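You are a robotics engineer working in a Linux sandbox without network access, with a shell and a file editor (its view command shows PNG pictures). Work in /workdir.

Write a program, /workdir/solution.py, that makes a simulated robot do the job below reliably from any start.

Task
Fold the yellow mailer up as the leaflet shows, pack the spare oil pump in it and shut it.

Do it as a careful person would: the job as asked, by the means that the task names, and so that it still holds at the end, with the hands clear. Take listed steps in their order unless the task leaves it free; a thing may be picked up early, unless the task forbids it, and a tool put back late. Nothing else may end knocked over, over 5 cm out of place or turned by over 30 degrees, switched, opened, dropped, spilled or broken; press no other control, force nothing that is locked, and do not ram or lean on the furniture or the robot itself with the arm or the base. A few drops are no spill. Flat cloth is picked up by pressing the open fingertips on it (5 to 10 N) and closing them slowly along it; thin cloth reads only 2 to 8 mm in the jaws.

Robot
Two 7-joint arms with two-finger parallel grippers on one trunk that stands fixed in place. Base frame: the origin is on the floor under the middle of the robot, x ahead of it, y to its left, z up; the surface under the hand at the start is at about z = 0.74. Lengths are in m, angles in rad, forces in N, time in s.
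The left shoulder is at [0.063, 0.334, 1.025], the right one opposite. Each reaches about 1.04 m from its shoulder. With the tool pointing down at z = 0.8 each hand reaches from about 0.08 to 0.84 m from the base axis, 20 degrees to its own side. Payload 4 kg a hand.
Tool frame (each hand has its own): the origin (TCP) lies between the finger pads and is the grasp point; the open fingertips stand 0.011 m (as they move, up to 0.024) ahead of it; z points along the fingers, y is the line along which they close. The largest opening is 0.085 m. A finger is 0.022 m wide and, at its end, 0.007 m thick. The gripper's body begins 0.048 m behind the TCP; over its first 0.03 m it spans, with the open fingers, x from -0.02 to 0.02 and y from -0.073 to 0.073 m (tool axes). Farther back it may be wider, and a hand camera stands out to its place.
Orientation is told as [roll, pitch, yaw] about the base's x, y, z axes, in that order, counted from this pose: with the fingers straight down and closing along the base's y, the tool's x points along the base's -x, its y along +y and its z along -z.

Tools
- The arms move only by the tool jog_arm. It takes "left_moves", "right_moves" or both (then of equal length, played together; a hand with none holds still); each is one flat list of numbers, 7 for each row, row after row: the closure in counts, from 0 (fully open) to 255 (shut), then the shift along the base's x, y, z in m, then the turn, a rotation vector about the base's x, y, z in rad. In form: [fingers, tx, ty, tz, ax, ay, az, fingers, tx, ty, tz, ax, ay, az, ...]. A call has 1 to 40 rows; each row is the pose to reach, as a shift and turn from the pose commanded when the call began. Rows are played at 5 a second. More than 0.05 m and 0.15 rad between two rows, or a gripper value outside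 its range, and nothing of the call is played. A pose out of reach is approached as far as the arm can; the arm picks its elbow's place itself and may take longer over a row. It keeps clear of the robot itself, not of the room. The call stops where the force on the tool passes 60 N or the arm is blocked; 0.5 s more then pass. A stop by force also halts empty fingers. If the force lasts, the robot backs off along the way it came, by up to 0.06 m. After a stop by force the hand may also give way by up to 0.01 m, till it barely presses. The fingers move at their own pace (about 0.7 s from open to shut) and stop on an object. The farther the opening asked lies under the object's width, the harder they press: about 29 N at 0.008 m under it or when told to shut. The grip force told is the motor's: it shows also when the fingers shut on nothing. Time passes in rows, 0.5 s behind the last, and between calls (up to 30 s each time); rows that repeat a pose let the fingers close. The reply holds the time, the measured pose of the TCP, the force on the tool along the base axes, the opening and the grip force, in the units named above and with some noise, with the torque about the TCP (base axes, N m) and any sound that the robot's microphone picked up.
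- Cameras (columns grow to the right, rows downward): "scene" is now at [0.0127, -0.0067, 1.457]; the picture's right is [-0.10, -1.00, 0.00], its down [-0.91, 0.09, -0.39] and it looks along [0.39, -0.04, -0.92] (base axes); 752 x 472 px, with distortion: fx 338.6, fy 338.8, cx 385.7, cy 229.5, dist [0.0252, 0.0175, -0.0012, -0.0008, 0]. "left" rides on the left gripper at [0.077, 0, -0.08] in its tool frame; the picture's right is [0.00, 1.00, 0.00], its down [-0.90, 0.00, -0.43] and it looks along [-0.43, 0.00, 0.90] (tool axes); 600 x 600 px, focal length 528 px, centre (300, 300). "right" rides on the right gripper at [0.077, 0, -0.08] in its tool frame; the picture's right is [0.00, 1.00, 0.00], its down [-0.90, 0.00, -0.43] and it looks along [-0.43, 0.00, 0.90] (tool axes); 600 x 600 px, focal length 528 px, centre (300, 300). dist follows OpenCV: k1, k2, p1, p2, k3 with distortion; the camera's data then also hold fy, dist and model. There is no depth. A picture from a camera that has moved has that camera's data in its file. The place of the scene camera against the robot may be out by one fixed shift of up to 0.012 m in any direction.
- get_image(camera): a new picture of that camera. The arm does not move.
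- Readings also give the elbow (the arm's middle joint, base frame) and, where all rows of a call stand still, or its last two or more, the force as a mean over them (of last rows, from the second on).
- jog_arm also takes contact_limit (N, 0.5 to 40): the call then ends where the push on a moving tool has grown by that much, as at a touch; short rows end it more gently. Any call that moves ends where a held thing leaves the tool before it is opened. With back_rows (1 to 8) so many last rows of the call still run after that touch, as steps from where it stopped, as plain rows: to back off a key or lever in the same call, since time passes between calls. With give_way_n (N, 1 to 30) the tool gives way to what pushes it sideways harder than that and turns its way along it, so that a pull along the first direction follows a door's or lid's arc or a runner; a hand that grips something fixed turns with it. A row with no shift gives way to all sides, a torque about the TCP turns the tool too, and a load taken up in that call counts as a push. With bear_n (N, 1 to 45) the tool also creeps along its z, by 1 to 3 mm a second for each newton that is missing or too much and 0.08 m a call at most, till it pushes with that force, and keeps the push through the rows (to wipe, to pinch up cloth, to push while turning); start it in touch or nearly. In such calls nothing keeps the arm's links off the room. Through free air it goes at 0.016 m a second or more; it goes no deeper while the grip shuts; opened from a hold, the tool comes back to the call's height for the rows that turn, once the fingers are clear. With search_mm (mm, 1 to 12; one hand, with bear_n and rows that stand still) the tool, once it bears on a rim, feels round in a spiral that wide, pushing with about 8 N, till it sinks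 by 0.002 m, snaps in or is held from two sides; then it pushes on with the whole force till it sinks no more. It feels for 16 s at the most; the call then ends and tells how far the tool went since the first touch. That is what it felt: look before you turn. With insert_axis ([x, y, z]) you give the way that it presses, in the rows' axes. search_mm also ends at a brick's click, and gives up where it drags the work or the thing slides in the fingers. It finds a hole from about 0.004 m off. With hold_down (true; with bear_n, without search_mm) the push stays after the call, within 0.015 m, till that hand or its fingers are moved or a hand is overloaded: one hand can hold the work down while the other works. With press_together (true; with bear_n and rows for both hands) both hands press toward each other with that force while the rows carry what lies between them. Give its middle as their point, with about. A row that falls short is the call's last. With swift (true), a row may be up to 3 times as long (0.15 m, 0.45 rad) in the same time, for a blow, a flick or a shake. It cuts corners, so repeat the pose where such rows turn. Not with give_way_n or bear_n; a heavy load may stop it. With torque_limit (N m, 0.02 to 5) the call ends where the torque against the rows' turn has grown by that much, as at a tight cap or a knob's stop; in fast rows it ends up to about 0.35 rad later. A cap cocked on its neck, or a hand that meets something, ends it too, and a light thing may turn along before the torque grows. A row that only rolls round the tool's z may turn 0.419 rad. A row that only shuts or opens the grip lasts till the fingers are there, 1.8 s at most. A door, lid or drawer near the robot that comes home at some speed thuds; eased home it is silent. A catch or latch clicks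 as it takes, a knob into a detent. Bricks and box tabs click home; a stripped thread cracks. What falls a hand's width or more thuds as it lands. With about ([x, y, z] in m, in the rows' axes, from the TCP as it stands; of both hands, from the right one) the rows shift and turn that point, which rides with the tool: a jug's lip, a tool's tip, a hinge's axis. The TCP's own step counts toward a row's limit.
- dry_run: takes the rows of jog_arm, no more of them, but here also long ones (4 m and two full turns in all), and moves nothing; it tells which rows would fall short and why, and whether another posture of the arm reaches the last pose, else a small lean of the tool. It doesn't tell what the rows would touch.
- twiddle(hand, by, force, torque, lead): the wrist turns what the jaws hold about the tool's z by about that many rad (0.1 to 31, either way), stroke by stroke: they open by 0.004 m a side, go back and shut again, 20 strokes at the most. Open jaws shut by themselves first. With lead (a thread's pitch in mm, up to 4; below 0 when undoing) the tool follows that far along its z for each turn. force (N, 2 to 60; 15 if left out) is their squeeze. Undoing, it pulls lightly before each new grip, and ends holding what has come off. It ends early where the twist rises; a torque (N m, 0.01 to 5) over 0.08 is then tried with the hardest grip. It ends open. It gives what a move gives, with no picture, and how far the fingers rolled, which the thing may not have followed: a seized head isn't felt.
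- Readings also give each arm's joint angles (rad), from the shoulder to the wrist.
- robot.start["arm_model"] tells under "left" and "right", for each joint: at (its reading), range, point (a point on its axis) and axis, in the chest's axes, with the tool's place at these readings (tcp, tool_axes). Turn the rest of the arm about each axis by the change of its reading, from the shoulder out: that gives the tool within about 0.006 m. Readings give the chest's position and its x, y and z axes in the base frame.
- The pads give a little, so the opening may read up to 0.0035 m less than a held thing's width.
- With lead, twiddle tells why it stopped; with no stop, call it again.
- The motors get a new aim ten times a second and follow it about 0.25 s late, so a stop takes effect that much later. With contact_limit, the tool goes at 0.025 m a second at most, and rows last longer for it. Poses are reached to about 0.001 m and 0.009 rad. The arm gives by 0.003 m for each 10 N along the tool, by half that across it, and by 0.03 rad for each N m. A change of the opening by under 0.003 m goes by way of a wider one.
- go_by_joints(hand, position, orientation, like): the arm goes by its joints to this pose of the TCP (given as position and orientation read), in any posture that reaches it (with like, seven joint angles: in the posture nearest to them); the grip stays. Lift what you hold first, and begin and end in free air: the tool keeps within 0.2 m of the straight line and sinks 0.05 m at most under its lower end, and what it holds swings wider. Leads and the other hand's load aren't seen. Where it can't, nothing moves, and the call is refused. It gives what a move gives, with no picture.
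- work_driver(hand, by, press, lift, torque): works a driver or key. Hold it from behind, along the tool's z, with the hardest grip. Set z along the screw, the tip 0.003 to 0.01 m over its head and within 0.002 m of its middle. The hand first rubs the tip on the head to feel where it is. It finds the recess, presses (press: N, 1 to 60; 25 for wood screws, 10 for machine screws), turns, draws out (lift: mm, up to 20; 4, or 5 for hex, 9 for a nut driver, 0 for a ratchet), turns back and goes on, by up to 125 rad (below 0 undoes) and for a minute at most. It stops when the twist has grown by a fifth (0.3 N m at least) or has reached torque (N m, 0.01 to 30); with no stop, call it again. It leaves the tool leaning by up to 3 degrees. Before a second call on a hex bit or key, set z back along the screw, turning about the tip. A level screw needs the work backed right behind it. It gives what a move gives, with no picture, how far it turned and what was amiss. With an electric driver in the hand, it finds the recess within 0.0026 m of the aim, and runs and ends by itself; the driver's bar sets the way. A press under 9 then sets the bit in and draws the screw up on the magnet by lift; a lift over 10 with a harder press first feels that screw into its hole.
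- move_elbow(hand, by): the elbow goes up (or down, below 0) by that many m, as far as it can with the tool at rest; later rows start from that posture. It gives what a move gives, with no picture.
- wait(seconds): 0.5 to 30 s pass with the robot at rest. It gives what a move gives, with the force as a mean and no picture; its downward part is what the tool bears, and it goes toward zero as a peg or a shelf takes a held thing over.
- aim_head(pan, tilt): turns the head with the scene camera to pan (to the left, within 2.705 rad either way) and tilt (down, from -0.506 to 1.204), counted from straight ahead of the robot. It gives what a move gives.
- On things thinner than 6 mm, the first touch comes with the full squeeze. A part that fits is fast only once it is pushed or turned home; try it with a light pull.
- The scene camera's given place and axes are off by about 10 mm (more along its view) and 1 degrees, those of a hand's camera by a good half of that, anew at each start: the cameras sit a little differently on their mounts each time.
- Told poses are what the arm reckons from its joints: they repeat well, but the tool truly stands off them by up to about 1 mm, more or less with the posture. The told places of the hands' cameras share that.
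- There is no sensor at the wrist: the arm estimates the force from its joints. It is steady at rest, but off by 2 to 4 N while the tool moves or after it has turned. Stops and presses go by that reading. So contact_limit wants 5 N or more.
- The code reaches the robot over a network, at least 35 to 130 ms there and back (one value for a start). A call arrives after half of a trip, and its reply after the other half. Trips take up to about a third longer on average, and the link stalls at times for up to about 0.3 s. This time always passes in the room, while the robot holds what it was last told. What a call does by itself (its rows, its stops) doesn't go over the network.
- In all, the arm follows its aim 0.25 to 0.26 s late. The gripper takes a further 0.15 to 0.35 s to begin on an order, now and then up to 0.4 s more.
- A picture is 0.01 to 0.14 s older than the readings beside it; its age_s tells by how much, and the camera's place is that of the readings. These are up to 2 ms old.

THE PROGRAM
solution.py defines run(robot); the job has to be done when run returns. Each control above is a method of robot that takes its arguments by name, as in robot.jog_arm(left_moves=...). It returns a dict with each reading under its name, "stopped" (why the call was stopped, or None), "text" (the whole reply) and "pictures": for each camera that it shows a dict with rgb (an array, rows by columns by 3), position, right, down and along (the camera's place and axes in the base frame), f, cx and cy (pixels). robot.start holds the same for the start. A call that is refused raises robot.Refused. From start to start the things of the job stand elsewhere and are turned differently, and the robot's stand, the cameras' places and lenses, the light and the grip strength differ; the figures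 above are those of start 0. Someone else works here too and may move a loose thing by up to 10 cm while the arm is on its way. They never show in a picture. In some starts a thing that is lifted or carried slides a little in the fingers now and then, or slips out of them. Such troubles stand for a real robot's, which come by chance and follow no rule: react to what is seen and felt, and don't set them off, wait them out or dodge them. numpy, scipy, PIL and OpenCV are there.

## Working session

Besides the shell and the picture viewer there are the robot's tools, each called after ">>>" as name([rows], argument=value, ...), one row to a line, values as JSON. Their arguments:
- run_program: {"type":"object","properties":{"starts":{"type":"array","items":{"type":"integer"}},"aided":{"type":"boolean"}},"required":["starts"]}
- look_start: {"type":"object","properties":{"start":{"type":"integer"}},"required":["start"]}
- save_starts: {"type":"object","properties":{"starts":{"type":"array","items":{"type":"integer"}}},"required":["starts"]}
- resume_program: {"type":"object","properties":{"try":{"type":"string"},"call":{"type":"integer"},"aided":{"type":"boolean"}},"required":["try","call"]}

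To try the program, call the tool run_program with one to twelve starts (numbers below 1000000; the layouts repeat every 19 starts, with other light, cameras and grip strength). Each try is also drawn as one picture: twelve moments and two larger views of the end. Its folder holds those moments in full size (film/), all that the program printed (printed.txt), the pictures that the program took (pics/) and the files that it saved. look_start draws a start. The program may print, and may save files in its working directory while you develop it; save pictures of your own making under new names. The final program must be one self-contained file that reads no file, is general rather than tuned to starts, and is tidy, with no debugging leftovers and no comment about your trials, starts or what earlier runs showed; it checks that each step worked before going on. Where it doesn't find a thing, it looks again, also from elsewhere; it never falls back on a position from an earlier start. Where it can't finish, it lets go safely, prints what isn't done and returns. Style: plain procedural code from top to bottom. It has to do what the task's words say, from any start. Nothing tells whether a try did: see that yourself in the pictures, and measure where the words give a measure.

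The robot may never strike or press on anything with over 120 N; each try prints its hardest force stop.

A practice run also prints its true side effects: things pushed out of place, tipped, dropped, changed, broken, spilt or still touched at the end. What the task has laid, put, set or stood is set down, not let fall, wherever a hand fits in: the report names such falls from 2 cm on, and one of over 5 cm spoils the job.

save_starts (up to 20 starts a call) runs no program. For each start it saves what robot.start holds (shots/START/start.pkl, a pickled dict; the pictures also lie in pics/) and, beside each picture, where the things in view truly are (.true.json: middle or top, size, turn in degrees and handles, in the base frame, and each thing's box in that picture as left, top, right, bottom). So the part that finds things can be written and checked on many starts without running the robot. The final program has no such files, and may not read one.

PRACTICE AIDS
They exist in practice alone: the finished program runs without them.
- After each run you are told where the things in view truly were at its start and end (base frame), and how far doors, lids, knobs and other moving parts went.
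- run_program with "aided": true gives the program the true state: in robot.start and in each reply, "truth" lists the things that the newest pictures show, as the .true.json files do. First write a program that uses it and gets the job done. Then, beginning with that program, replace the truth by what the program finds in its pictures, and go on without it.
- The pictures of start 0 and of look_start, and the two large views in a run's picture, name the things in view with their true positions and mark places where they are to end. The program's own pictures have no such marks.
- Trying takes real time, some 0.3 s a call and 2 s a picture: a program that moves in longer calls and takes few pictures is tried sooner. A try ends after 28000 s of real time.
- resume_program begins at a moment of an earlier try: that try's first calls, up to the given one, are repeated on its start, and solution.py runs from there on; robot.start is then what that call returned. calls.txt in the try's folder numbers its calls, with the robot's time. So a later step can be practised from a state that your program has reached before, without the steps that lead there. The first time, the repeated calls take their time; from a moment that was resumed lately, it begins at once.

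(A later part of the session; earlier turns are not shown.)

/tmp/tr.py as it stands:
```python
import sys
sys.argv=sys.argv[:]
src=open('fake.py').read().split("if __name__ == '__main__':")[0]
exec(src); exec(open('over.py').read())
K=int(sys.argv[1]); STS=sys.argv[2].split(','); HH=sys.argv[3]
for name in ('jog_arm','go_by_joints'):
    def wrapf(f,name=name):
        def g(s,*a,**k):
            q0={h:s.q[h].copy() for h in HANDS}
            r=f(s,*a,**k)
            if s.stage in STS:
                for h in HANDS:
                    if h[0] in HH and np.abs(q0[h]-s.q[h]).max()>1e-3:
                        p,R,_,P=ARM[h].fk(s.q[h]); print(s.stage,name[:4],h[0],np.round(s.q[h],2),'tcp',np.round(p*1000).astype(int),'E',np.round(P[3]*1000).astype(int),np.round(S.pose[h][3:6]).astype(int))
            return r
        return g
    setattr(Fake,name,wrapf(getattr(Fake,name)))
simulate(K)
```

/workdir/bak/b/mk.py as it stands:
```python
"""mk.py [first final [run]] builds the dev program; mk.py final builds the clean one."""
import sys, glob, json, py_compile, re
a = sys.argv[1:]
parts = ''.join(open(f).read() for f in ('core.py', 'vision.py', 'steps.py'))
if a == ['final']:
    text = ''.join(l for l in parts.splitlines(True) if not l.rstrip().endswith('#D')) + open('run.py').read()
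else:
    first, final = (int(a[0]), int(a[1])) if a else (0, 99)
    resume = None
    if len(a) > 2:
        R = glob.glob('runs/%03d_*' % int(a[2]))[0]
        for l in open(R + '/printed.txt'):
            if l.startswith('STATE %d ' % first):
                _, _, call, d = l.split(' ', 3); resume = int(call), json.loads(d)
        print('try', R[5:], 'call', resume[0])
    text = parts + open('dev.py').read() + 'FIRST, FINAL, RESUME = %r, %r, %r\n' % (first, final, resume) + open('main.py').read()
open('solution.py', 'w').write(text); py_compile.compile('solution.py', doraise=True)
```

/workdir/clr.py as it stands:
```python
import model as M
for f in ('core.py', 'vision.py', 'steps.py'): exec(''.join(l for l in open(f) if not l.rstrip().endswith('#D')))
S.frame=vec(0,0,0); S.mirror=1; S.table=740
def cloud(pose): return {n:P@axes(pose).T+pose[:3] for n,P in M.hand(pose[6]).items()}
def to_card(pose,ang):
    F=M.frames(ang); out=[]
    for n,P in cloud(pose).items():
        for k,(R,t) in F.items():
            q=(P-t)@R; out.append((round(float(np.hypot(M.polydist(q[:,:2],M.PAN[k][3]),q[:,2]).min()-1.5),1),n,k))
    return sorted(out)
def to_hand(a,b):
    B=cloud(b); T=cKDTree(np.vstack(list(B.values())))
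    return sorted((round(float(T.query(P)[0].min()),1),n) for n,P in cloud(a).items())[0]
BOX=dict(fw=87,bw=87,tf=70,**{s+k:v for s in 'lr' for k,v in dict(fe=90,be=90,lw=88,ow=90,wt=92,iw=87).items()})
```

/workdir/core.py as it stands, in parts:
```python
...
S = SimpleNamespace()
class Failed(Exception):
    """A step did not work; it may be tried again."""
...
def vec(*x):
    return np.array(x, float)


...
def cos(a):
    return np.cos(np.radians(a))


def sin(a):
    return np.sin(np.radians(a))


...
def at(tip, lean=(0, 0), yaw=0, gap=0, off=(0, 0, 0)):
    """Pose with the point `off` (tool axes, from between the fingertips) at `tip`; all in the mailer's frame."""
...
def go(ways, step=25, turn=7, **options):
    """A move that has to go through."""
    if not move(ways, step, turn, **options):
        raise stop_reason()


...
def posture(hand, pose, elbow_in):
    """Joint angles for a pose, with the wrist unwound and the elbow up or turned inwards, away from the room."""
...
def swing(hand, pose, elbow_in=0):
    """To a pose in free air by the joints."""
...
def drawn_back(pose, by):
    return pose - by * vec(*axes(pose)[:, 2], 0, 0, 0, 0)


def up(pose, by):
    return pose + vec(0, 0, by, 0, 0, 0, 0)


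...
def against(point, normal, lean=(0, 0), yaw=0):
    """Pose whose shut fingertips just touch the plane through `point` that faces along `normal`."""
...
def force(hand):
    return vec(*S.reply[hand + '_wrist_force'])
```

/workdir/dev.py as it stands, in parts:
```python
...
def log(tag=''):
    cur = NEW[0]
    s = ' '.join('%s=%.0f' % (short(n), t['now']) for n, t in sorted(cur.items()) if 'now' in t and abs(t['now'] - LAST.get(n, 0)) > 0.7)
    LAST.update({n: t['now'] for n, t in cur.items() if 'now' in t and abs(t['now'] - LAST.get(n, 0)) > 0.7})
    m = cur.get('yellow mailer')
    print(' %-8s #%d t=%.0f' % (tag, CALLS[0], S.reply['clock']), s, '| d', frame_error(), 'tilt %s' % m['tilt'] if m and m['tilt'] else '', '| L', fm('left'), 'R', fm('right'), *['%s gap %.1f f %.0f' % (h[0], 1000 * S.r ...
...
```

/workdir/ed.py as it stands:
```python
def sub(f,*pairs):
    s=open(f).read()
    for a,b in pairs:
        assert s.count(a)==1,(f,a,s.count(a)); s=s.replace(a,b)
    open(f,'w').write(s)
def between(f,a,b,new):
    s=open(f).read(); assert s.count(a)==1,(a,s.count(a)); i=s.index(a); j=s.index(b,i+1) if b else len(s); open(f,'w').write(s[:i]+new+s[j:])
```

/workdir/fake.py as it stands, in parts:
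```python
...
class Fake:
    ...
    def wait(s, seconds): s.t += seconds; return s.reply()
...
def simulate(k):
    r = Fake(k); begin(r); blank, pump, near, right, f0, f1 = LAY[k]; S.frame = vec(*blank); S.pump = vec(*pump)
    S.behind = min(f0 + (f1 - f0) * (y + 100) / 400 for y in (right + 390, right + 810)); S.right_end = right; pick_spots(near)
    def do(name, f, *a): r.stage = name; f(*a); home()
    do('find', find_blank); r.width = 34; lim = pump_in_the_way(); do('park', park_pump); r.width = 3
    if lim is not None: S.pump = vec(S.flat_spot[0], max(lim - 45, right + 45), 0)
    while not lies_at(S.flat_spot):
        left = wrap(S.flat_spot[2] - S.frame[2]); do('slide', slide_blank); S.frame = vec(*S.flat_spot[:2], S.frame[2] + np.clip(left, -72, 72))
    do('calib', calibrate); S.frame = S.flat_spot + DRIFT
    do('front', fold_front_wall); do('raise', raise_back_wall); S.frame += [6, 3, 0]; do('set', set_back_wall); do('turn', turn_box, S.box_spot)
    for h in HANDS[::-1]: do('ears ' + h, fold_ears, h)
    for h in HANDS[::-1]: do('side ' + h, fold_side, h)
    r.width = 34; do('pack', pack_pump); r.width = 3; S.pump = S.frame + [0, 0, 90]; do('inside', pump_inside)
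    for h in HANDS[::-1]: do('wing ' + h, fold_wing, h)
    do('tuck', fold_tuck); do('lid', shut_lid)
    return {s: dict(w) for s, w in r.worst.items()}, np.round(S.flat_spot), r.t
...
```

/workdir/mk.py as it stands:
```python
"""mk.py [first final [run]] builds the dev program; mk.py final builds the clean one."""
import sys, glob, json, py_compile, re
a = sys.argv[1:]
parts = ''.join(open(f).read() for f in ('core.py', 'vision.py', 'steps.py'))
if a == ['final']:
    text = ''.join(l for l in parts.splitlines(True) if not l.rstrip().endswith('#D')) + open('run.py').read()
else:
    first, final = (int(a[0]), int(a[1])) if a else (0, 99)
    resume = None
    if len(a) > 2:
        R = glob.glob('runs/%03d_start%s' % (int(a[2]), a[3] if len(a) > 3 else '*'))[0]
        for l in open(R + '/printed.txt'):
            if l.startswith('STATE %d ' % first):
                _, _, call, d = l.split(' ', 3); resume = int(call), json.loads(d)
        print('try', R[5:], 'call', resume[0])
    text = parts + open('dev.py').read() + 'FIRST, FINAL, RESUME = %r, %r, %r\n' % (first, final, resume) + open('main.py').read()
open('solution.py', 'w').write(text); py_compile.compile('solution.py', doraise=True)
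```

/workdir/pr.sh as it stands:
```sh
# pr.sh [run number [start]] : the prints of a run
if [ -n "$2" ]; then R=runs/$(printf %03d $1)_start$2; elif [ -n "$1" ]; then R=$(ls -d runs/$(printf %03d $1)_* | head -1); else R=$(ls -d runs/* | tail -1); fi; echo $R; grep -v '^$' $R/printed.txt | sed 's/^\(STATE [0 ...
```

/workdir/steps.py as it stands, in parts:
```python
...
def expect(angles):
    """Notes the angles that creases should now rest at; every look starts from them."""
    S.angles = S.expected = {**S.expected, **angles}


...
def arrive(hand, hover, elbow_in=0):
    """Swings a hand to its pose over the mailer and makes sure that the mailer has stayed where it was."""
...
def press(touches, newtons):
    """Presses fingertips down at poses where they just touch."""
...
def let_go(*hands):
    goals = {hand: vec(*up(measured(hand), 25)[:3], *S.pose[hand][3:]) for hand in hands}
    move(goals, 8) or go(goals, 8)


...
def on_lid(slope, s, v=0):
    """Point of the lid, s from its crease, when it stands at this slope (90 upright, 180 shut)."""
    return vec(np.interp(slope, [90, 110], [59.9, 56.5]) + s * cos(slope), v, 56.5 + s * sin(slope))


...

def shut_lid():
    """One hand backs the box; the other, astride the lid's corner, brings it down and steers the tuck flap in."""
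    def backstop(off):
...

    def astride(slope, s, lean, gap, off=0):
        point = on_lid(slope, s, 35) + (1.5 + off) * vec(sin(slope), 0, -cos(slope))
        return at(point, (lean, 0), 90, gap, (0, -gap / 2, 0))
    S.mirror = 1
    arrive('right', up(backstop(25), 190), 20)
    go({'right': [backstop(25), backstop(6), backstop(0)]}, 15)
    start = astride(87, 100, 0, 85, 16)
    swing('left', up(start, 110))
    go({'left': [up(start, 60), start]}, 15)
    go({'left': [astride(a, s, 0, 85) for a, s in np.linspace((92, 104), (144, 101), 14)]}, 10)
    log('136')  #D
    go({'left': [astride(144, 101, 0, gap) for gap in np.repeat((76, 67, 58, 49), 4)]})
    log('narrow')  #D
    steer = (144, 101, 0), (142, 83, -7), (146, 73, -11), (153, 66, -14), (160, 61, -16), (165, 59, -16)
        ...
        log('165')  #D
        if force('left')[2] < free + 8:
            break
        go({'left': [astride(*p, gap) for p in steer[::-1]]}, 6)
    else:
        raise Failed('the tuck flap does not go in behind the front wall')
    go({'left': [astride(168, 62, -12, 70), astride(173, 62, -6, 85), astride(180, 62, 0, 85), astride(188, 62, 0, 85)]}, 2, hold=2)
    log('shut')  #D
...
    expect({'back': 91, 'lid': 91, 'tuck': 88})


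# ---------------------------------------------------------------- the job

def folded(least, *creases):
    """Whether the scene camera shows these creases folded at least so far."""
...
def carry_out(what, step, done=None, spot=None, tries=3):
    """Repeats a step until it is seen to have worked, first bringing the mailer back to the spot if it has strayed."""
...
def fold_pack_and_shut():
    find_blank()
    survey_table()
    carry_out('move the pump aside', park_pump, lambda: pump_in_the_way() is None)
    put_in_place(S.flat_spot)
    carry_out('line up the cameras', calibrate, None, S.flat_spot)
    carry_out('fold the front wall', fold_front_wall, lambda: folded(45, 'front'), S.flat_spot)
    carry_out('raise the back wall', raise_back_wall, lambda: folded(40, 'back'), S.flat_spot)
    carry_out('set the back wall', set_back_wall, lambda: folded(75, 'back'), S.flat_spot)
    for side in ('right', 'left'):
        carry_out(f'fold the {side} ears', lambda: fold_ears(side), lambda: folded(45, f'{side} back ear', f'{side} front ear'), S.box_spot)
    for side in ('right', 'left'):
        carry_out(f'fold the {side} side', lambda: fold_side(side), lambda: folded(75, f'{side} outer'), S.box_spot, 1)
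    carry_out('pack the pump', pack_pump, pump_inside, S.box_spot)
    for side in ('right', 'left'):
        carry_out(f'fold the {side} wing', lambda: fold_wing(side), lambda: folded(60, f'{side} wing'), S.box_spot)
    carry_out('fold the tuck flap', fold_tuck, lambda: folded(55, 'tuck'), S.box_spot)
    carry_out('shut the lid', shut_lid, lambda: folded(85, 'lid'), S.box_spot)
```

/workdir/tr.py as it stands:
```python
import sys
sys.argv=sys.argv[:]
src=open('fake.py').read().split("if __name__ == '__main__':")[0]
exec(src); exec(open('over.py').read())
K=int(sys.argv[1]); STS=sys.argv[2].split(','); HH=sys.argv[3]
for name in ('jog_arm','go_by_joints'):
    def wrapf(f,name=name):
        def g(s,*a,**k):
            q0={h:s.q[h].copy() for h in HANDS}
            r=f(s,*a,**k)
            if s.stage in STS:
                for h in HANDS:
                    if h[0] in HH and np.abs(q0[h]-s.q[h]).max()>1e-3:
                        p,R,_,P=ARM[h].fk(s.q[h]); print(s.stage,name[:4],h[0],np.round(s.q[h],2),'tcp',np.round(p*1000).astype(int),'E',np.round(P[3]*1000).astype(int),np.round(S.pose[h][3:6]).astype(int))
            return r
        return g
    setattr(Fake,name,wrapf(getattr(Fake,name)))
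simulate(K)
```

>>> resume_program(try="050_start15", call=357, aided=true)

```text
start 15: the program ran to its end; ended at 975 s after 43 calls; force stops 0; side effects: none; picture: runs/053_start15/film.png
truly, at the start (base frame, m): yellow mailer middle [0.502, 0.141, 0.741], turned -147.0 degrees; spare oil pump middle [0.402, -0.05, 0.757], turned 71.0 degrees; yellow mailer inside top [0.504, 0.138, 0.743], turned -147.0 degrees; yellow mailer right lid wing middle [0.511, -0.052, 0.741], turned to 0.0 degrees (shut 90.0, open 0.0); yellow mailer tuck flap middle [0.635, -0.065, 0.741], turned to -0.0 degrees (shut 90.0, open 0.0); yellow mailer lid middle [0.592, 0.001, 0.741], turned to -0.0 degrees (shut 90.0, open 0.0); yellow mailer right back ear middle [0.454, 0.012, 0.741], turned to 0.0 degrees (shut 90.0, open 0.0); yellow mailer front wall middle [0.457, 0.212, 0.741], turned to 0.0 degrees (shut 90.0, open 0.0); yellow mailer left front ear middle [0.549, 0.27, 0.741], turned to -0.0 degrees (shut 90.0, open 0.0); yellow mailer back wall middle [0.547, 0.07, 0.741], turned to -0.0 degrees (shut 90.0, open 0.0); yellow mailer left outer wall middle [0.599, 0.204, 0.741], turned to -0.0 degrees (shut 90.0, open 0.0); yellow mailer right front ear middle [0.365, 0.151, 0.741], turned to -0.0 degrees (shut 90.0, open 0.0); yellow mailer left wall top middle [0.625, 0.221, 0.741], turned to 0.0 degrees (shut 90.0, open 0.0); yellow mailer left lid wing middle [0.674, 0.053, 0.741], turned to 0.0 degrees (shut 90.0, open 0.0); yellow mailer right outer wall middle [0.404, 0.078, 0.741], turned to -0.0 degrees (shut 90.0, open 0.0); yellow mailer right wall top middle [0.378, 0.062, 0.741], turned to 0.0 degrees (shut 90.0, open 0.0)
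truly, at the end (base frame, m): yellow mailer middle [0.535, 0.125, 0.741], turned 93.0 degrees; yellow mailer tuck flap middle [0.504, 0.124, 0.906], turned to 90.3 degrees (shut 90.0, open 0.0); yellow mailer lid middle [0.48, 0.123, 0.851], turned to -0.3 degrees (shut 90.0, open 0.0); yellow mailer right outer wall middle [0.531, 0.214, 0.769], turned to 89.5 degrees (shut 90.0, open 0.0); yellow mailer left wall top middle [0.539, 0.04, 0.796], turned to 92.1 degrees (shut 90.0, open 0.0); yellow mailer left outer wall middle [0.539, 0.037, 0.769], turned to 89.5 degrees (shut 90.0, open 0.0); yellow mailer back wall middle [0.479, 0.123, 0.769], turned to 90.6 degrees (shut 90.0, open 0.0); yellow mailer front wall middle [0.593, 0.128, 0.769], turned to 87.0 degrees (shut 90.0, open 0.0)
truly, parts that move: yellow mailer right lid wing turns from 90 (shut) to 0 (open) degrees: 0 at the start, 0 to 0 on the way, 0 at the end; yellow mailer tuck flap turns from 90 (shut) to 0 (open) degrees: -0 at the start, -0 to 150.7 on the way, 90.3 at the end; yellow mailer lid turns from 90 (shut) to 0 (open) degrees: -0 at the start, -20.4 to 35.7 on the way, -0.3 at the end; yellow mailer right back ear turns from 90 (shut) to 0 (open) degrees: 0 at the start, 0 to 0 on the way, 0 at the end; yellow mailer front wall turns from 90 (shut) to 0 (open) degrees: 0 at the start, 0 to 87 on the way, 87 at the end; yellow mailer left front ear turns from 90 (shut) to 0 (open) degrees: -0 at the start, -0 to 89.5 on the way, 89.5 at the end; yellow mailer back wall turns from 90 (shut) to 0 (open) degrees: -0 at the start, -0 to 91.4 on the way, 90.6 at the end; yellow mailer left outer wall turns from 90 (shut) to 0 (open) degrees: -0 at the start, -0 to 89.5 on the way, 89.5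 at the end
```

```bash
cd /workdir; sh pr.sh | grep -v '^STATE'
```

```text
runs/053_start15
== shut the lid #357 t=867
 fit #360 sr q=0.97 [457.8 114.7 180.1] err [1.0, 0.8, -0.1]
 136 #364 t=889 bw=91 fw=87 lbe=90 lfe=90 liw=87 llw=95 low=90 lwt=92 lid=36 rfe=90 riw=87 rwt=92 tf=70 | d [-30.2, -4.3, 6.1] | L [0, -2, 3] R [2, -1, 2] l gap 85.2 f 1
 narrow #365 t=893 lid=19 row=90 tf=95 | d [-41.8, -4.6, 6.8] | L [2, 1, 15] R [3, 0, 0] l gap 58.0 f 36
 STOPPED #366 stopped in row 9 (left hand): the held thing left the tool; the commanded pose is now the measured one
 153 #367 t=898 lid=18 tf=128 | d [-46.4, -10.1, 3.1] | L [-7, -1, 7] R [1, -2, 0] l gap 44.9 f 2
 165 #368 t=900 lid=22 tf=124 | d [-46.4, -9.6, 3.0] tilt 1 | L [-9, -3, 28] R [1, -1, -1] l gap 46.0 f 6
 153 #370 t=908 lid=4 tf=140 | d [-68.9, -8.9, 0.4] | L [-3, 1, 9] R [1, -1, 1] l gap 43.9 f 14
 165 #371 t=910 lid=8 | d [-68.9, -8.9, 0.4] | L [-6, -3, 33] R [1, 0, 0] l gap 43.7 f 12
 153 #373 t=917 lid=-2 tf=150 | d [-79.9, -10.4, 0.2] | L [-2, -3, 8] R [1, -2, 0] l gap 42.8 f 31
 165 #374 t=920 lid=-0 | d [-79.9, -10.4, 0.2] | L [0, -6, 35] R [2, -1, -1] l gap 42.8 f 31
shut the lid: the tuck flap does not go in behind the front wall
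 end #384 t=947 bw=91 tf=90 | d [-77.2, -10.5, 2.6] | L [-6, -3, -1] R [-2, -2, -1]
 fit #385 s q=0.29 [467.8 111. 188.1] err [-68.5, -4.6, -5.5]
 fit #385 s q=0.97 [536. 125.5 182.3] err [1.0, 0.2, 0.4]
folds {'lid': 0}
== shut the lid #385 t=947
== turn the box #385 t=947
 REFUSED right [594. 156. 172. 3. 0. 272. 0.]
 TEXT #387 [('right hand out of reach, approached as far as the arm can', 'row 13 (row 13: joint 4 at its end (1 is at the shoulder); short by 0.006 m and 0.017 rad)')]
turn the box: a move was stopped: right hand out of reach, approached as far as the arm can: row 13 (row 13: joint 4 at its end (1 is at the shoulder); short by 0.006 m a
 end #389 t=957 | d [1.0, 0.2, 0.4] | L [-5, -2, -2] R [0, -2, 0]
 fit #390 s q=0.98 [536. 125.7 182.3] err [1.1, 0.4, 0.4]
== turn the box #390 t=957
 REFUSED right [594. 156. 172. 3. 0. 272. 0.]
 TEXT #392 [('right hand out of reach, approached as far as the arm can', 'row 13 (row 13: joint 4 at its end (1 is at the shoulder); short by 0.006 m and 0.017 rad)')]
turn the box: a move was stopped: right hand out of reach, approached as far as the arm can: row 13 (row 13: joint 4 at its end (1 is at the shoulder); short by 0.006 m a
 end #394 t=966 | d [1.1, 0.4, 0.4] | L [-6, -2, -1] R [1, 0, 0]
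 fit #395 s q=0.96 [535.9 125.5 182.4] err [1.0, 0.2, 0.2]
== turn the box #395 t=966
 REFUSED right [593. 156. 172. 3. 0. 272. 0.]
 TEXT #397 [('right hand out of reach, approached as far as the arm can', 'row 13 (row 13: joint 4 at its end (1 is at the shoulder); short by 0.006 m and 0.017 rad)')]
turn the box: a move was stopped: right hand out of reach, approached as far as the arm can: row 13 (row 13: joint 4 at its end (1 is at the shoulder); short by 0.006 m a
 end #399 t=975 | d [1.0, 0.2, 0.2] | L [-7, -3, -1] R [1, -1, 0]
 fit #400 s q=0.96 [535.8 125.6 182.2] err [0.8, 0.3, 0.4]
<run_path>.Hopeless: could not turn the box
 J [-0.161, 0.176, -0.024, 1.714, 0.002, 1.248, 0.131] [0.339, 0.22, 0.005, 1.658, -0.002, 1.262, -0.33] elbows [0.132, 0.347, 1.4388] [0.1479, -0.3051, 1.4349]
 exc #400 t=975 | d [0.8, 0.3, 0.4] | L [-7, -3, -1] R [1, -1, 0]
```

```bash
cd /workdir && cat > c1.py <<'EOF'
exec(open('clr.py').read())
def astride(slope, s, lean, gap, off=0):
    point = on_lid(slope, s, V) + (1.5 + off) * vec(sin(slope), 0, -cos(slope))
    return at(point, (lean, 0), 90, gap, (0, -gap / 2, 0))
for V,u,v,lean in ((30,-5,92,(0,33)),(35,5,92,(0,33)),(35,10,91,(0,35)),(30,0,92,(0,30))):
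    b=at((u,v,57),lean,0)
    print(V,u,v,lean,[[x for x in to_card(b,{**BOX,'bw':91,'lid':l}) if x[2] in ('lid','llw','tf')][0] for l in (0,15,30,45,60,75,90)], to_card(b,BOX)[:2])
    print('   hands',[to_hand(b,p) for p in (astride(87,100,0,85,16),astride(110,102,0,85),astride(130,102,0,85),astride(144,101,0,45),astride(153,66,-14,45),astride(165,59,-16,45),astride(188,62,0,85))])
EOF
python3 c1.py
```

```text
30 -5 92 (0, 33) [(9.0, 'link-', 'llw'), (9.8, 'link-', 'llw'), (4.9, 'back-', 'llw'), (4.9, 'back-', 'llw'), (5.5, 'back-', 'llw'), (6.1, 'back-', 'llw'), (9.2, 'pad-', 'lid')] [(0.4, 'pad-', 'low'), (0.7, 'pad-', 'lwt')]
   hands [(45.7, 'link-'), (47.0, 'link-'), (42.4, 'link-'), (37.9, 'link-'), (26.0, 'link-'), (15.5, 'link-'), (10.9, 'link-')]
35 5 92 (0, 33) [(8.8, 'link-', 'llw'), (7.2, 'back-', 'llw'), (4.9, 'back-', 'llw'), (5.2, 'back-', 'llw'), (5.7, 'back-', 'llw'), (6.2, 'back-', 'llw'), (9.2, 'pad-', 'lid')] [(0.4, 'pad-', 'low'), (0.7, 'pad-', 'lwt')]
   hands [(40.7, 'link-'), (40.7, 'link-'), (38.0, 'link-'), (33.4, 'link-'), (31.2, 'link-'), (24.4, 'link-'), (20.6, 'link-')]
35 10 91 (0, 35) [(11.0, 'link-', 'llw'), (5.1, 'back-', 'llw'), (4.3, 'back-', 'llw'), (4.7, 'back-', 'llw'), (5.2, 'back-', 'llw'), (5.7, 'back-', 'lid'), (8.4, 'pad-', 'lid')] [(0.4, 'pad-', 'low'), (0.7, 'pad-', 'lwt')]
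   hands [(43.3, 'link-'), (43.3, 'link-'), (40.3, 'link-'), (36.4, 'link-'), (35.1, 'link-'), (29.3, 'link-'), (25.6, 'link-')]
30 0 92 (0, 30) [(4.3, 'link-', 'llw'), (4.6, 'link-', 'llw'), (4.3, 'back-', 'llw'), (4.4, 'back-', 'llw'), (5.0, 'back-', 'llw'), (5.5, 'back-', 'llw'), (8.9, 'pad-', 'lid')] [(0.3, 'pad-', 'low'), (0.5, 'pad-', 'lwt')]
   hands [(40.1, 'link-'), (40.7, 'link-'), (37.7, 'link-'), (32.7, 'link-'), (28.1, 'link-'), (19.7, 'link-'), (15.6, 'link-')]
```

```bash
cd /workdir && cat > /tmp/e8.py <<'EOF'
import sys; sys.path.insert(0,'.')
from ed import *
sub('steps.py',("""    def backstop(off):
        return against((58 + off, 65, 22), (1, 0, 0), (20, 31), 0)

""",""),
("One hand backs the box;","One hand pins the box by a side wall;"),
("on_lid(slope, s, 35)","on_lid(slope, s, 30)"),
("""    arrive('right', up(backstop(25), 190), 20)
    go({'right': [backstop(25), backstop(6), backstop(0)]}, 15)""","""    arrive('right', drawn_back(at((5, 92, 57), (0, 33)), 130))
    press({'right': at((5, 92, 57), (0, 33))}, 16)
    log('pinned')  #D"""),
("""    go({'left': [astride(170, 62, 0, 85), up(astride(170, 62, 0, 85), 60)], 'right': [backstop(25), up(backstop(25), 100)]}, 10)
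""","""    go({'left': [astride(170, 62, 0, 85), up(astride(170, 62, 0, 85), 60)]}, 10)
    let_go('right')
"""))
EOF
python3 /tmp/e8.py; python3 tr.py 9 lid r; python3 mk.py 16 99 50 15
```

```text
lid go_b r [ 0.22  0.41  0.    1.95 -0.82  0.82  0.37] tcp [440 -76 926] E [ 226 -298 1410] [  0   0 180]
lid jog_ r [ 0.28  0.69 -0.16  1.97 -1.07  0.49  0.58] tcp [440  -5 815] E [ 318 -262 1351] [  0 -33 180]
lid jog_ r [ 0.31  0.63 -0.11  1.96 -1.01  0.55  0.49] tcp [440  -5 840] E [ 297 -261 1366] [  0 -33 180]
lid jog_ r [ 0.57  0.35  0.14  1.68 -0.54  0.98 -0.17] tcp [ 440   -5 1000] E [ 185 -256 1420] [  0 -33 180]
lid go_b r [ 0.34  0.22  0.01  1.66 -0.    1.26 -0.33] tcp [ 430 -200 1030] E [ 149 -304 1435] [  0 -25 180]
try 050_start15 call 357
```

>>> resume_program(try="050_start15", call=357, aided=true)

```text
start 15: the program ran to its end; ended at 979 s after 40 calls; force stops 0; side effects: none; picture: runs/054_start15/film.png
truly, at the start (base frame, m): yellow mailer middle [0.502, 0.141, 0.741], turned -147.0 degrees; spare oil pump middle [0.402, -0.05, 0.757], turned 71.0 degrees; yellow mailer inside top [0.504, 0.138, 0.743], turned -147.0 degrees; yellow mailer right lid wing middle [0.511, -0.052, 0.741], turned to 0.0 degrees (shut 90.0, open 0.0); yellow mailer tuck flap middle [0.635, -0.065, 0.741], turned to -0.0 degrees (shut 90.0, open 0.0); yellow mailer lid middle [0.592, 0.001, 0.741], turned to -0.0 degrees (shut 90.0, open 0.0); yellow mailer right back ear middle [0.454, 0.012, 0.741], turned to 0.0 degrees (shut 90.0, open 0.0); yellow mailer front wall middle [0.457, 0.212, 0.741], turned to 0.0 degrees (shut 90.0, open 0.0); yellow mailer left front ear middle [0.549, 0.27, 0.741], turned to -0.0 degrees (shut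 90.0, open 0.0); yellow mailer back wall middle [0.547, 0.07, 0.741], turned to -0.0 degrees (shut 90.0, open 0.0); yellow mailer left outer wall middle [0.599, 0.204, 0.741], turned to -0.0 degrees (shut 90.0, open 0.0); yellow mailer right front ear middle [0.365, 0.151, 0.741], turned to -0.0 degrees (shut 90.0, open 0.0); yellow mailer left wall top middle [0.625, 0.221, 0.741], turned to 0.0 degrees (shut 90.0, open 0.0); yellow mailer left lid wing middle [0.674, 0.053, 0.741], turned to 0.0 degrees (shut 90.0, open 0.0); yellow mailer right outer wall middle [0.404, 0.078, 0.741], turned to -0.0 degrees (shut 90.0, open 0.0); yellow mailer right wall top middle [0.378, 0.062, 0.741], turned to 0.0 degrees (shut 90.0, open 0.0)
truly, at the end (base frame, m): yellow mailer right wall top middle [0.469, 0.212, 0.796], turned to 92.0 degrees (shut 90.0, open 0.0); yellow mailer right outer wall middle [0.469, 0.216, 0.769], turned to 89.5 degrees (shut 90.0, open 0.0); yellow mailer right inner wall middle [0.47, 0.209, 0.769], turned to 87.3 degrees (shut 90.0, open 0.0); yellow mailer left wall top middle [0.478, 0.042, 0.796], turned to 91.9 degrees (shut 90.0, open 0.0); yellow mailer lid middle [0.473, 0.127, 0.796], turned to 88.7 degrees (shut 90.0, open 0.0); yellow mailer left outer wall middle [0.478, 0.039, 0.769], turned to 89.5 degrees (shut 90.0, open 0.0); yellow mailer back wall middle [0.418, 0.124, 0.769], turned to 91.4 degrees (shut 90.0, open 0.0); yellow mailer front wall middle [0.531, 0.13, 0.769], turned to 86.9 degrees (shut 90.0, open 0.0)
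truly, parts that move: yellow mailer right lid wing turns from 90 (shut) to 0 (open) degrees: 0 at the start, 0 to 91.2 on the way, 91.1 at the end; yellow mailer tuck flap turns from 90 (shut) to 0 (open) degrees: -0 at the start, -0 to 136.6 on the way, 90.6 at the end; yellow mailer lid turns from 90 (shut) to 0 (open) degrees: -0 at the start, -1.1 to 91.1 on the way, 88.7 at the end; yellow mailer right back ear turns from 90 (shut) to 0 (open) degrees: 0 at the start, 0 to 89.5 on the way, 89.5 at the end; yellow mailer front wall turns from 90 (shut) to 0 (open) degrees: 0 at the start, 0 to 87 on the way, 86.9 at the end; yellow mailer left front ear turns from 90 (shut) to 0 (open) degrees: -0 at the start, -0 to 90 on the way, 89.5 at the end; yellow mailer back wall turns from 90 (shut) to 0 (open) degrees: -0 at the start, -0 to 91.4 on the way, 91.4 at the end; yellow mailer left outer wall turns from 90 (shut) to 0 (open) degrees: -0 at the start, -0 to 90.4 on the way, 89.5 at the end
```

```bash
cd /workdir; sh pr.sh | grep -v '^STATE'
```

```text
runs/054_start15
== shut the lid #357 t=867
 fit #360 sr q=0.99 [458.2 114. 180.1] err [1.4, -0.0, -0.1]
 pinned #364 t=877 bw=86 fw=87 lfe=90 liw=87 llw=95 low=90 lwt=92 lid=-1 rbe=90 riw=87 rlw=91 rwt=92 tf=70 | d [1.4, -6.0, -0.1] | L [-5, -2, 0] R [2, -1, 0]
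 136 #367 t=890 bw=91 lid=42 rfe=90 | d [-17.6, -9.7, 3.8] | L [-3, -1, 2] R [2, -2, 2] l gap 85.2 f 2
 narrow #368 t=894 lid=40 tf=82 | d [-21.6, -8.7, 5.7] | L [-3, 0, 1] R [3, -1, 2] l gap 49.2 f 1
 153 #369 t=899 lid=49 tf=131 | d [-15.1, -10.2, 2.6] | L [-7, 0, 4] R [1, -1, 3] l gap 45.1 f 3
 165 #370 t=901 lid=59 tf=137 | d [-15.1, -10.2, 2.8] | L [-8, 1, 9] R [0, -1, 1] l gap 46.0 f 4
 shut #371 t=906 lid=91 tf=88 | d [-15.1, -10.2, 2.6] | L [-2, -1, 7] R [2, -3, -1]
 end #376 t=922 lid=82 row=90 tf=96 | d [-14.8, -10.0, 2.6] | L [-5, -3, -1] R [-1, -3, 1]
 fit #377 s q=0.96 [473.9 124.1 182.6] err [0.9, 0.1, 0.1]
 fit #377 s q=0.96 [474. 124.2 182.7] err [1.0, 0.1, 0.1]
folds {'lid': 80}
== shut the lid #377 t=922
 fit #380 sr q=0.98 [474.5 124.3 182.9] err [1.3, 0.1, -0.1]
 pinned #384 t=934 low=90 | d [1.0, -2.8, 0.1] | L [-5, -2, -1] R [6, 2, 14]
 136 #387 t=947 | d [1.0, -2.8, 0.1] | L [-4, -1, -1] R [2, 1, 15]
 narrow #388 t=951 | d [0.7, -2.7, 0.1] | L [-4, -1, -1] R [2, 2, 14]
 153 #389 t=955 lid=81 | d [0.7, -2.7, 0.1] | L [-5, 0, -1] R [5, 1, 13]
 165 #390 t=957 lid=87 tf=92 | d [0.7, -2.7, 0.1] | L [-4, -1, -1] R [5, 1, 12]
 shut #391 t=963 lid=91 tf=88 | d [0.7, -2.7, 0.1] | L [-4, -2, 6] R [3, 2, 13] l gap 84.0 f 3
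 end #396 t=979 low=90 lid=89 tf=91 | d [0.7, -2.7, 0.1] | L [-5, -2, 1] R [-2, -3, 2]
 fit #397 s q=0.99 [474.4 126.9 182.9] err [0.7, -0.1, 0.0]
folds {'lid': 91}
DONE 979.3
```

```bash
cd /workdir && cat > /tmp/e9.py <<'EOF'
import sys; sys.path.insert(0,'.')
from ed import *
between('steps.py','def shut_lid():','# ---------------------------------------------------------------- the job','''def backstop(end, off):
    """Shut fingertips behind the back (end 1) or front (end -1) wall, which keep the box from sliding that way."""
    return against((end * (58 + off), 65, 22), (end, 0, 0), (20 * end, 31), 0)


def set_backstop(end):
    S.mirror = 1
    arrive('right', up(backstop(end, 25), 190))
    go({'right': [backstop(end, 25), backstop(end, 6), backstop(end, 0)]}, 15)


def bend_lid():
    """Pushes the lid well forward, so that it springs back to half open."""
    def behind(slope, off=0):
        normal = vec(sin(slope), 0, -cos(slope))
        return against(on_lid(slope, 92, 45) + (1.5 + off) * normal, normal, (0, -10), 90)
    set_backstop(-1)
    swing('left', up(behind(87, 16), 100))
    go({'left': [behind(87, 16)] + [behind(a) for a in np.arange(92, 153, 5)]}, 15)
    log('152')  #D
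    wait(7)
    go({'left': [behind(a) for a in np.arange(145, 114, -10)] + [up(behind(115), 60)]})
    go({'right': [backstop(-1, 25), up(backstop(-1, 25), 100)]})
    expect({'back': 91, 'lid': 36})


def shut_lid():
    """Astride the lid's corner, one hand brings it down and steers the tuck flap in behind the front wall."""
    def astride(slope, s, lean, gap):
        return at(on_lid(slope, s, 40) + 1.5 * vec(sin(slope), 0, -cos(slope)), (lean, 0), 90, gap, (0, -gap / 2, 0))
    set_backstop(1)
    steer = (122, 101, 0), (132, 93, -3), (140, 83, -7), (146, 73, -11), (153, 66, -14), (160, 61, -16), (165, 59, -16)
    swing('left', up(astride(*steer[0], 0), 100))
    for gap in (46, 42, 38):
        go({'left': up(astride(*steer[0], gap), 30)}, hold=4)
        go({'left': [astride(*p, gap) for p in steer[:5]]}, 3, hold=2)
        log('153')  #D
        free = force('left')[2]
        go({'left': [astride(*p, gap) for p in steer[5:]]}, 3, hold=2)
        log('165')  #D
        if force('left')[2] < free + 8:
            break
        go({'left': [astride(*p, gap) for p in steer[::-1]]}, 6)
    else:
        raise Failed('the tuck flap does not go in behind the front wall')
    go({'left': [astride(168, 62, -12, 70), astride(173, 62, -6, 85), astride(180, 62, 0, 85), astride(188, 62, 0, 85)]}, 2, hold=2)
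    log('shut')  #D
    go({'left': [astride(170, 62, 0, 85), up(astride(170, 62, 0, 85), 60)], 'right': [backstop(1, 25), up(backstop(1, 25), 100)]}, 10)
    expect({'back': 91, 'lid': 91, 'tuck': 88})


''')
sub('steps.py',("    carry_out('shut the lid'","    carry_out('bend the lid', bend_lid, lambda: folded(20, 'lid'), S.box_spot)\n    carry_out('shut the lid'"))
sub('fake.py',("do('lid', shut_lid)","do('bend', bend_lid); do('lid', shut_lid)"))
EOF
python3 /tmp/e9.py; python3 tr.py 9 lid,bend lr | grep -v 'jog_ l'; cat > c1.py <<'EOF'
exec(open('clr.py').read())
def astride(slope, s, lean, gap):
    return at(on_lid(slope, s, 40) + 1.5 * vec(sin(slope), 0, -cos(slope)), (lean, 0), 90, gap, (0, -gap / 2, 0))
def behind(slope, off=0):
    normal = vec(sin(slope), 0, -cos(slope))
    return against(on_lid(slope, 92, 45) + (1.5 + off) * normal, normal, (0, -10), 90)
b=backstop(-1,0)
print([[x for x in to_card(b,{**BOX,'bw':91,'lid':l}) if x[2] in ('lid','llw','tf')][0] for l in (0,30,45,55,61,66)], to_card(b,BOX)[:2])
print([to_hand(b,behind(a)) for a in (87,120,140,152)], [to_card(behind(a),{**BOX,'bw':91,'lid':a-91})[0] for a in (92,120,140,152)])
b=backstop(1,0)
print([to_hand(b,p) for p in (astride(122,101,0,46),astride(153,66,-14,45),astride(165,59,-16,45),astride(188,62,0,85))])
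EOF
python3 c1.py; python3 mk.py 16 99 50 15
```

```text
bend go_b r [ 0.32  0.85  0.    0.99 -0.62  1.5  -0.21] tcp [546  23 971] E [ 361 -235 1303] [  0   0 180]
bend jog_ r [ 0.32  1.04 -0.03  1.27 -0.67  1.11  0.06] tcp [521  23 781] E [ 406 -222 1239] [ 20 -31 180]
bend go_b l [ 0.64  0.17  0.01  1.8  -0.16  1.07 -2.14] tcp [ 350   59 1010] E [ 122  290 1439] [  0   0 180]
bend jog_ r [ 0.32  0.94 -0.01  1.11 -0.64  1.33 -0.09] tcp [546  23 881] E [ 384 -229 1273] [ 20 -31 180]
bend jog_ r [ 0.45  0.78  0.09  0.93 -0.49  1.53 -0.34] tcp [ 546   23 1000] E [ 330 -207 1324] [ 20 -31 180]
bend go_b l [-0.13  0.18  0.01  1.71 -0.    1.25  0.14] tcp [ 430  380 1030] E [ 134  345 1439] [  0  10 270]
bend go_b r [ 0.34  0.22  0.01  1.66 -0.    1.26 -0.33] tcp [ 430 -200 1030] E [ 149 -304 1435] [ 14 -21 180]
lid go_b r [ 0.78  0.12 -0.03  2.25 -0.64  0.17 -0.22] tcp [344  23 971] E [  98 -299 1443] [  0   0 180]
lid jog_ r [ 0.22  0.89 -0.75  2.37 -0.49 -0.69 -0.07] tcp [369  23 781] E [ 379 -265 1292] [-20 -31 180]
lid go_b l [ 0.62  0.41  0.    1.47 -0.    1.26 -2.18] tcp [ 441   60 1007] E [ 199  238 1411] [  0   0 180]
lid jog_ r [ 0.22  0.49 -0.78  2.37 -0.75 -0.34 -0.02] tcp [344  23 881] E [ 250 -294 1399] [-20 -31 180]
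lid jog_ r [ 1.41  0.13  0.64  2.   -0.29  0.62 -0.59] tcp [ 344   23 1000] E [  76 -272 1442] [-20 -31 180]
lid go_b l [-0.13  0.18  0.01  1.71 -0.    1.25  0.14] tcp [ 430  380 1030] E [ 134  345 1439] [  0   0 270]
lid go_b r [ 0.34  0.22  0.01  1.66 -0.    1.26 -0.33] tcp [ 430 -200 1030] E [ 149 -304 1435] [-14 -21 180]
[(66.3, 'conn', 'llw'), (37.0, 'link-', 'tf'), (12.3, 'link-', 'tf'), (1.3, 'link-', 'tf'), (-1.3, 'link-', 'tf'), (-0.7, 'link-', 'tf')] [(-1.5, 'pad+', 'fw'), (-1.5, 'pad-', 'fw')]
[(134.1, 'conn'), (85.0, 'conn'), (61.2, 'link-'), (42.6, 'link-')] [(4.0, 'back+', 'lid'), (0.8, 'back+', 'lid'), (0.3, 'pad+', 'lid'), (0.0, 'pad+', 'lid')]
[(58.5, 'vis'), (56.0, 'cam'), (56.1, 'cam'), (49.8, 'link-')]
try 050_start15 call 357
```

```bash
cd /workdir && cat > c1.py <<'EOF'
exec(open('clr.py').read())
def astride(slope, s, lean, gap):
    return at(on_lid(slope, s, 40) + 1.5 * vec(sin(slope), 0, -cos(slope)), (lean, 0), 90, gap, (0, -gap / 2, 0))
def joints(f):
    out=[]
    for S.frame in (vec(440,100,180),vec(455,150,180)):
        for z,off in ((0,0),(190,25)):
            q=posture('right',up(f(off),z),0); out.append((round(q[3],2),round(q[4],1),round(q[5],2),round(q[6],1)))
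    S.frame=vec(0,0,0); return out
for lean,yaw in (((12,15),-30),((10,20),-45),((14,10),-30),((8,25),-20),((12,38),0),((10,15),-45)):
    f=lambda off: against((58+off,65,22),(1,0,0),lean,yaw)
    b=f(0)
    print(lean,yaw,joints(f)); print('    ',[[x for x in to_card(b,{**BOX,'bw':91,'lid':l}) if x[1][:3]!='pad'][:2] for l in (25,50)],[to_hand(b,p) for p in (astride(122,101,0,46),astride(165,59,-16,45),astride(188,62,0,85))])
for v,lean in ((72,(-20,36)),(70,(-28,31)),(72,(-25,33))):
    b=against((-59.5,v,20),(-1,0,0),lean,0)
    print(v,lean,[[x for x in to_card(b,{**BOX,'bw':91,'lid':l}) if x[2] in ('lid','llw','tf')][0] for l in (45,55,61,66)], to_card(b,BOX)[:1])
EOF
python3 c1.py
```

```text
(12, 15) -30 [(2.11, -0.1, 0.07, -1.3), (1.92, 0.0, 0.67, -1.5), (1.94, 0.0, 0.18, -1.5), (1.77, 0.0, 0.71, -1.5)]
     [[(1.4, 'back-', 'bw'), (1.8, 'link-', 'lid')], [(1.4, 'back-', 'bw'), (6.5, 'link-', 'bw')]] [(35.2, 'vis'), (28.7, 'link-'), (22.7, 'link-')]
(10, 20) -45 [(2.15, -1.7, 0.12, 0.1), (1.97, -0.2, 0.6, -1.5), (2.0, -0.8, 0.13, -0.8), (1.83, -0.1, 0.63, -1.6)]
     [[(-1.3, 'link-', 'lid'), (0.2, 'link-', 'llw')], [(0.5, 'back-', 'bw'), (3.0, 'link-', 'lid')]] [(33.6, 'link-'), (20.0, 'link-'), (13.4, 'link-')]
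(14, 10) -30 [(2.05, 0.5, 0.19, -2.0), (1.86, 0.2, 0.76, -1.6), (1.89, 0.4, 0.29, -1.8), (1.71, 0.2, 0.81, -1.7)]
     [[(1.5, 'back-', 'bw'), (3.3, 'link-', 'lid')], [(1.5, 'back-', 'bw'), (7.9, 'back-', 'lid')]] [(25.6, 'vis'), (31.7, 'link-'), (25.4, 'link-')]
(8, 25) -20 [(2.19, -1.9, 0.25, 0.8), (2.02, -0.4, 0.56, -0.8), (2.04, -1.6, 0.2, 0.4), (1.89, -0.3, 0.58, -0.9)]
     [[(1.2, 'link-', 'lid'), (2.4, 'back-', 'bw')], [(2.4, 'back-', 'bw'), (3.6, 'link-', 'bw')]] [(38.8, 'link-'), (30.9, 'link-'), (24.9, 'link-')]
(12, 38) 0 [(2.36, -2.5, 0.67, 1.8), (2.25, -1.2, 0.4, 0.4), (2.23, -2.4, 0.57, 1.7), (2.13, -1.2, 0.35, 0.3)]
     [[(3.8, 'link+', 'low'), (4.0, 'back+', 'bw')], [(3.8, 'link+', 'low'), (4.0, 'back+', 'bw')]] [(63.5, 'link-'), (57.7, 'link-'), (44.6, 'link-')]
(10, 15) -45 [(2.08, -0.3, 0.12, -1.3), (1.9, -0.0, 0.7, -1.7), (1.92, -0.1, 0.22, -1.6), (1.75, -0.0, 0.75, -1.7)]
     [[(-1.5, 'link-', 'lid'), (0.5, 'back-', 'bw')], [(0.5, 'back-', 'bw'), (3.6, 'link-', 'lid')]] [(31.5, 'link-'), (16.9, 'link-'), (9.8, 'link-')]
72 (-20, 36) [(20.0, 'link-', 'tf'), (9.7, 'link-', 'tf'), (7.6, 'link-', 'tf'), (5.8, 'link-', 'tf')] [(-0.3, 'pad+', 'fw')]
70 (-28, 31) [(25.8, 'link-', 'tf'), (12.0, 'link-', 'tf'), (5.3, 'link-', 'tf'), (3.7, 'link-', 'tf')] [(-0.6, 'pad+', 'fw')]
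72 (-25, 33) [(24.2, 'link-', 'tf'), (11.0, 'link-', 'tf'), (6.9, 'link-', 'tf'), (5.6, 'link-', 'tf')] [(-0.5, 'pad+', 'fw')]
```

```bash
cd /workdir && cat > /tmp/e10.py <<'EOF'
import sys; sys.path.insert(0,'.')
from ed import *
sub('steps.py',("    return against((end * (58 + off), 65, 22), (end, 0, 0), (20 * end, 31), 0)\n",
"""    u, v, lean = (58, 65, (19, 29)) if end > 0 else (-59.5, 72, (-22, 35))
    return against((u + end * off, v, 21), (end, 0, 0), lean, 0)
"""))
EOF
python3 /tmp/e10.py; python3 mk.py 16 99 50 15
```

```text
try 050_start15 call 357
```

>>> resume_program(try="050_start15", call=357, aided=true)

```text
start 15: the program ran to its end; ended at 958 s after 27 calls; force stops 0; side effects: none; picture: runs/055_start15/film.png
truly, at the start (base frame, m): yellow mailer middle [0.502, 0.141, 0.741], turned -147.0 degrees; spare oil pump middle [0.402, -0.05, 0.757], turned 71.0 degrees; yellow mailer inside top [0.504, 0.138, 0.743], turned -147.0 degrees; yellow mailer right lid wing middle [0.511, -0.052, 0.741], turned to 0.0 degrees (shut 90.0, open 0.0); yellow mailer tuck flap middle [0.635, -0.065, 0.741], turned to -0.0 degrees (shut 90.0, open 0.0); yellow mailer lid middle [0.592, 0.001, 0.741], turned to -0.0 degrees (shut 90.0, open 0.0); yellow mailer right back ear middle [0.454, 0.012, 0.741], turned to 0.0 degrees (shut 90.0, open 0.0); yellow mailer front wall middle [0.457, 0.212, 0.741], turned to 0.0 degrees (shut 90.0, open 0.0); yellow mailer left front ear middle [0.549, 0.27, 0.741], turned to -0.0 degrees (shut 90.0, open 0.0); yellow mailer back wall middle [0.547, 0.07, 0.741], turned to -0.0 degrees (shut 90.0, open 0.0); yellow mailer left outer wall middle [0.599, 0.204, 0.741], turned to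 -0.0 degrees (shut 90.0, open 0.0); yellow mailer right front ear middle [0.365, 0.151, 0.741], turned to -0.0 degrees (shut 90.0, open 0.0); yellow mailer left wall top middle [0.625, 0.221, 0.741], turned to 0.0 degrees (shut 90.0, open 0.0); yellow mailer left lid wing middle [0.674, 0.053, 0.741], turned to 0.0 degrees (shut 90.0, open 0.0); yellow mailer right outer wall middle [0.404, 0.078, 0.741], turned to -0.0 degrees (shut 90.0, open 0.0); yellow mailer right wall top middle [0.378, 0.062, 0.741], turned to 0.0 degrees (shut 90.0, open 0.0)
truly, at the end (base frame, m): yellow mailer middle [0.461, 0.114, 0.741], turned 91.0 degrees; yellow mailer right wall top middle [0.459, 0.199, 0.796], turned to 92.2 degrees (shut 90.0, open 0.0); yellow mailer right outer wall middle [0.459, 0.202, 0.769], turned to 89.5 degrees (shut 90.0, open 0.0); yellow mailer right inner wall middle [0.459, 0.195, 0.769], turned to 87.1 degrees (shut 90.0, open 0.0); yellow mailer left wall top middle [0.463, 0.029, 0.796], turned to 92.2 degrees (shut 90.0, open 0.0); yellow mailer left outer wall middle [0.463, 0.025, 0.769], turned to 89.5 degrees (shut 90.0, open 0.0); yellow mailer lid middle [0.461, 0.114, 0.794], turned to 91.1 degrees (shut 90.0, open 0.0); yellow mailer back wall middle [0.405, 0.113, 0.769], turned to 91.4 degrees (shut 90.0, open 0.0); yellow mailer front wall middle [0.519, 0.115, 0.769], turned to 87.0 degrees (shut 90.0, open 0.0)
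truly, parts that move: yellow mailer right lid wing turns from 90 (shut) to 0 (open) degrees: 0 at the start, 0 to 91.2 on the way, 91.2 at the end; yellow mailer tuck flap turns from 90 (shut) to 0 (open) degrees: -0 at the start, -0 to 109 on the way, 88.4 at the end; yellow mailer lid turns from 90 (shut) to 0 (open) degrees: -0 at the start, -1.1 to 91.1 on the way, 91.1 at the end; yellow mailer right back ear turns from 90 (shut) to 0 (open) degrees: 0 at the start, 0 to 0 on the way, 0 at the end; yellow mailer front wall turns from 90 (shut) to 0 (open) degrees: 0 at the start, 0 to 87 on the way, 87 at the end; yellow mailer left front ear turns from 90 (shut) to 0 (open) degrees: -0 at the start, -0 to 89.5 on the way, 89.5 at the end; yellow mailer back wall turns from 90 (shut) to 0 (open) degrees: -0 at the start, -0 to 91.4 on the way, 91.4 at the end; yellow mailer left outer wall turns from 90 (shut) to 0 (open) degrees: -0 at the start, -0 to 89.5 on the way, 89.5 at the end
```

```bash
cd /workdir; sh pr.sh | grep -v '^STATE'
```

```text
runs/055_start15
== bend the lid #357 t=867
 fit #360 sr q=0.99 [458.1 114.2 180.1] err [1.4, 0.2, -0.1]
 152 #363 t=886 bw=91 fw=87 lfe=90 liw=87 llw=95 low=90 lwt=92 lid=59 rfe=90 riw=87 rlw=91 rwt=92 tf=70 | d [0.9, 0.2, -0.3] | L [-3, -2, 2] R [-1, -2, 0]
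 end #369 t=908 lid=34 row=90 | d [0.9, 0.2, -0.3] | L [-5, -2, 0] R [0, 0, -1]
 fit #370 s q=0.98 [458.1 114.3 180.2] err [0.8, 0.3, -0.4]
folds {'lid': 36}
== shut the lid #370 t=908
 fit #373 sr q=0.98 [458.1 114.9 180. ] err [0.8, 0.9, -0.2]
 153 #377 t=934 lid=59 tf=104 | d [1.3, 0.9, 0.0] | L [-6, -1, 4] R [3, -1, -1] l gap 46.0 f 2
 165 #378 t=936 lid=70 tf=109 | d [1.4, 0.9, -0.2] | L [-9, -2, 5] R [5, -1, 0] l gap 46.8 f 4
 shut #379 t=941 lid=91 tf=88 | d [-2.7, 1.1, 1.2] | L [-3, -3, 7] R [2, -3, 1] l gap 85.6 f 4
 end #383 t=958 | d [-2.7, 1.1, 1.2] | L [-5, -2, -1] R [2, -2, 1]
 fit #384 s q=0.96 [461.4 113.7 181.5] err [0.6, -0.2, -0.3]
folds {'lid': 91}
DONE 957.6
```

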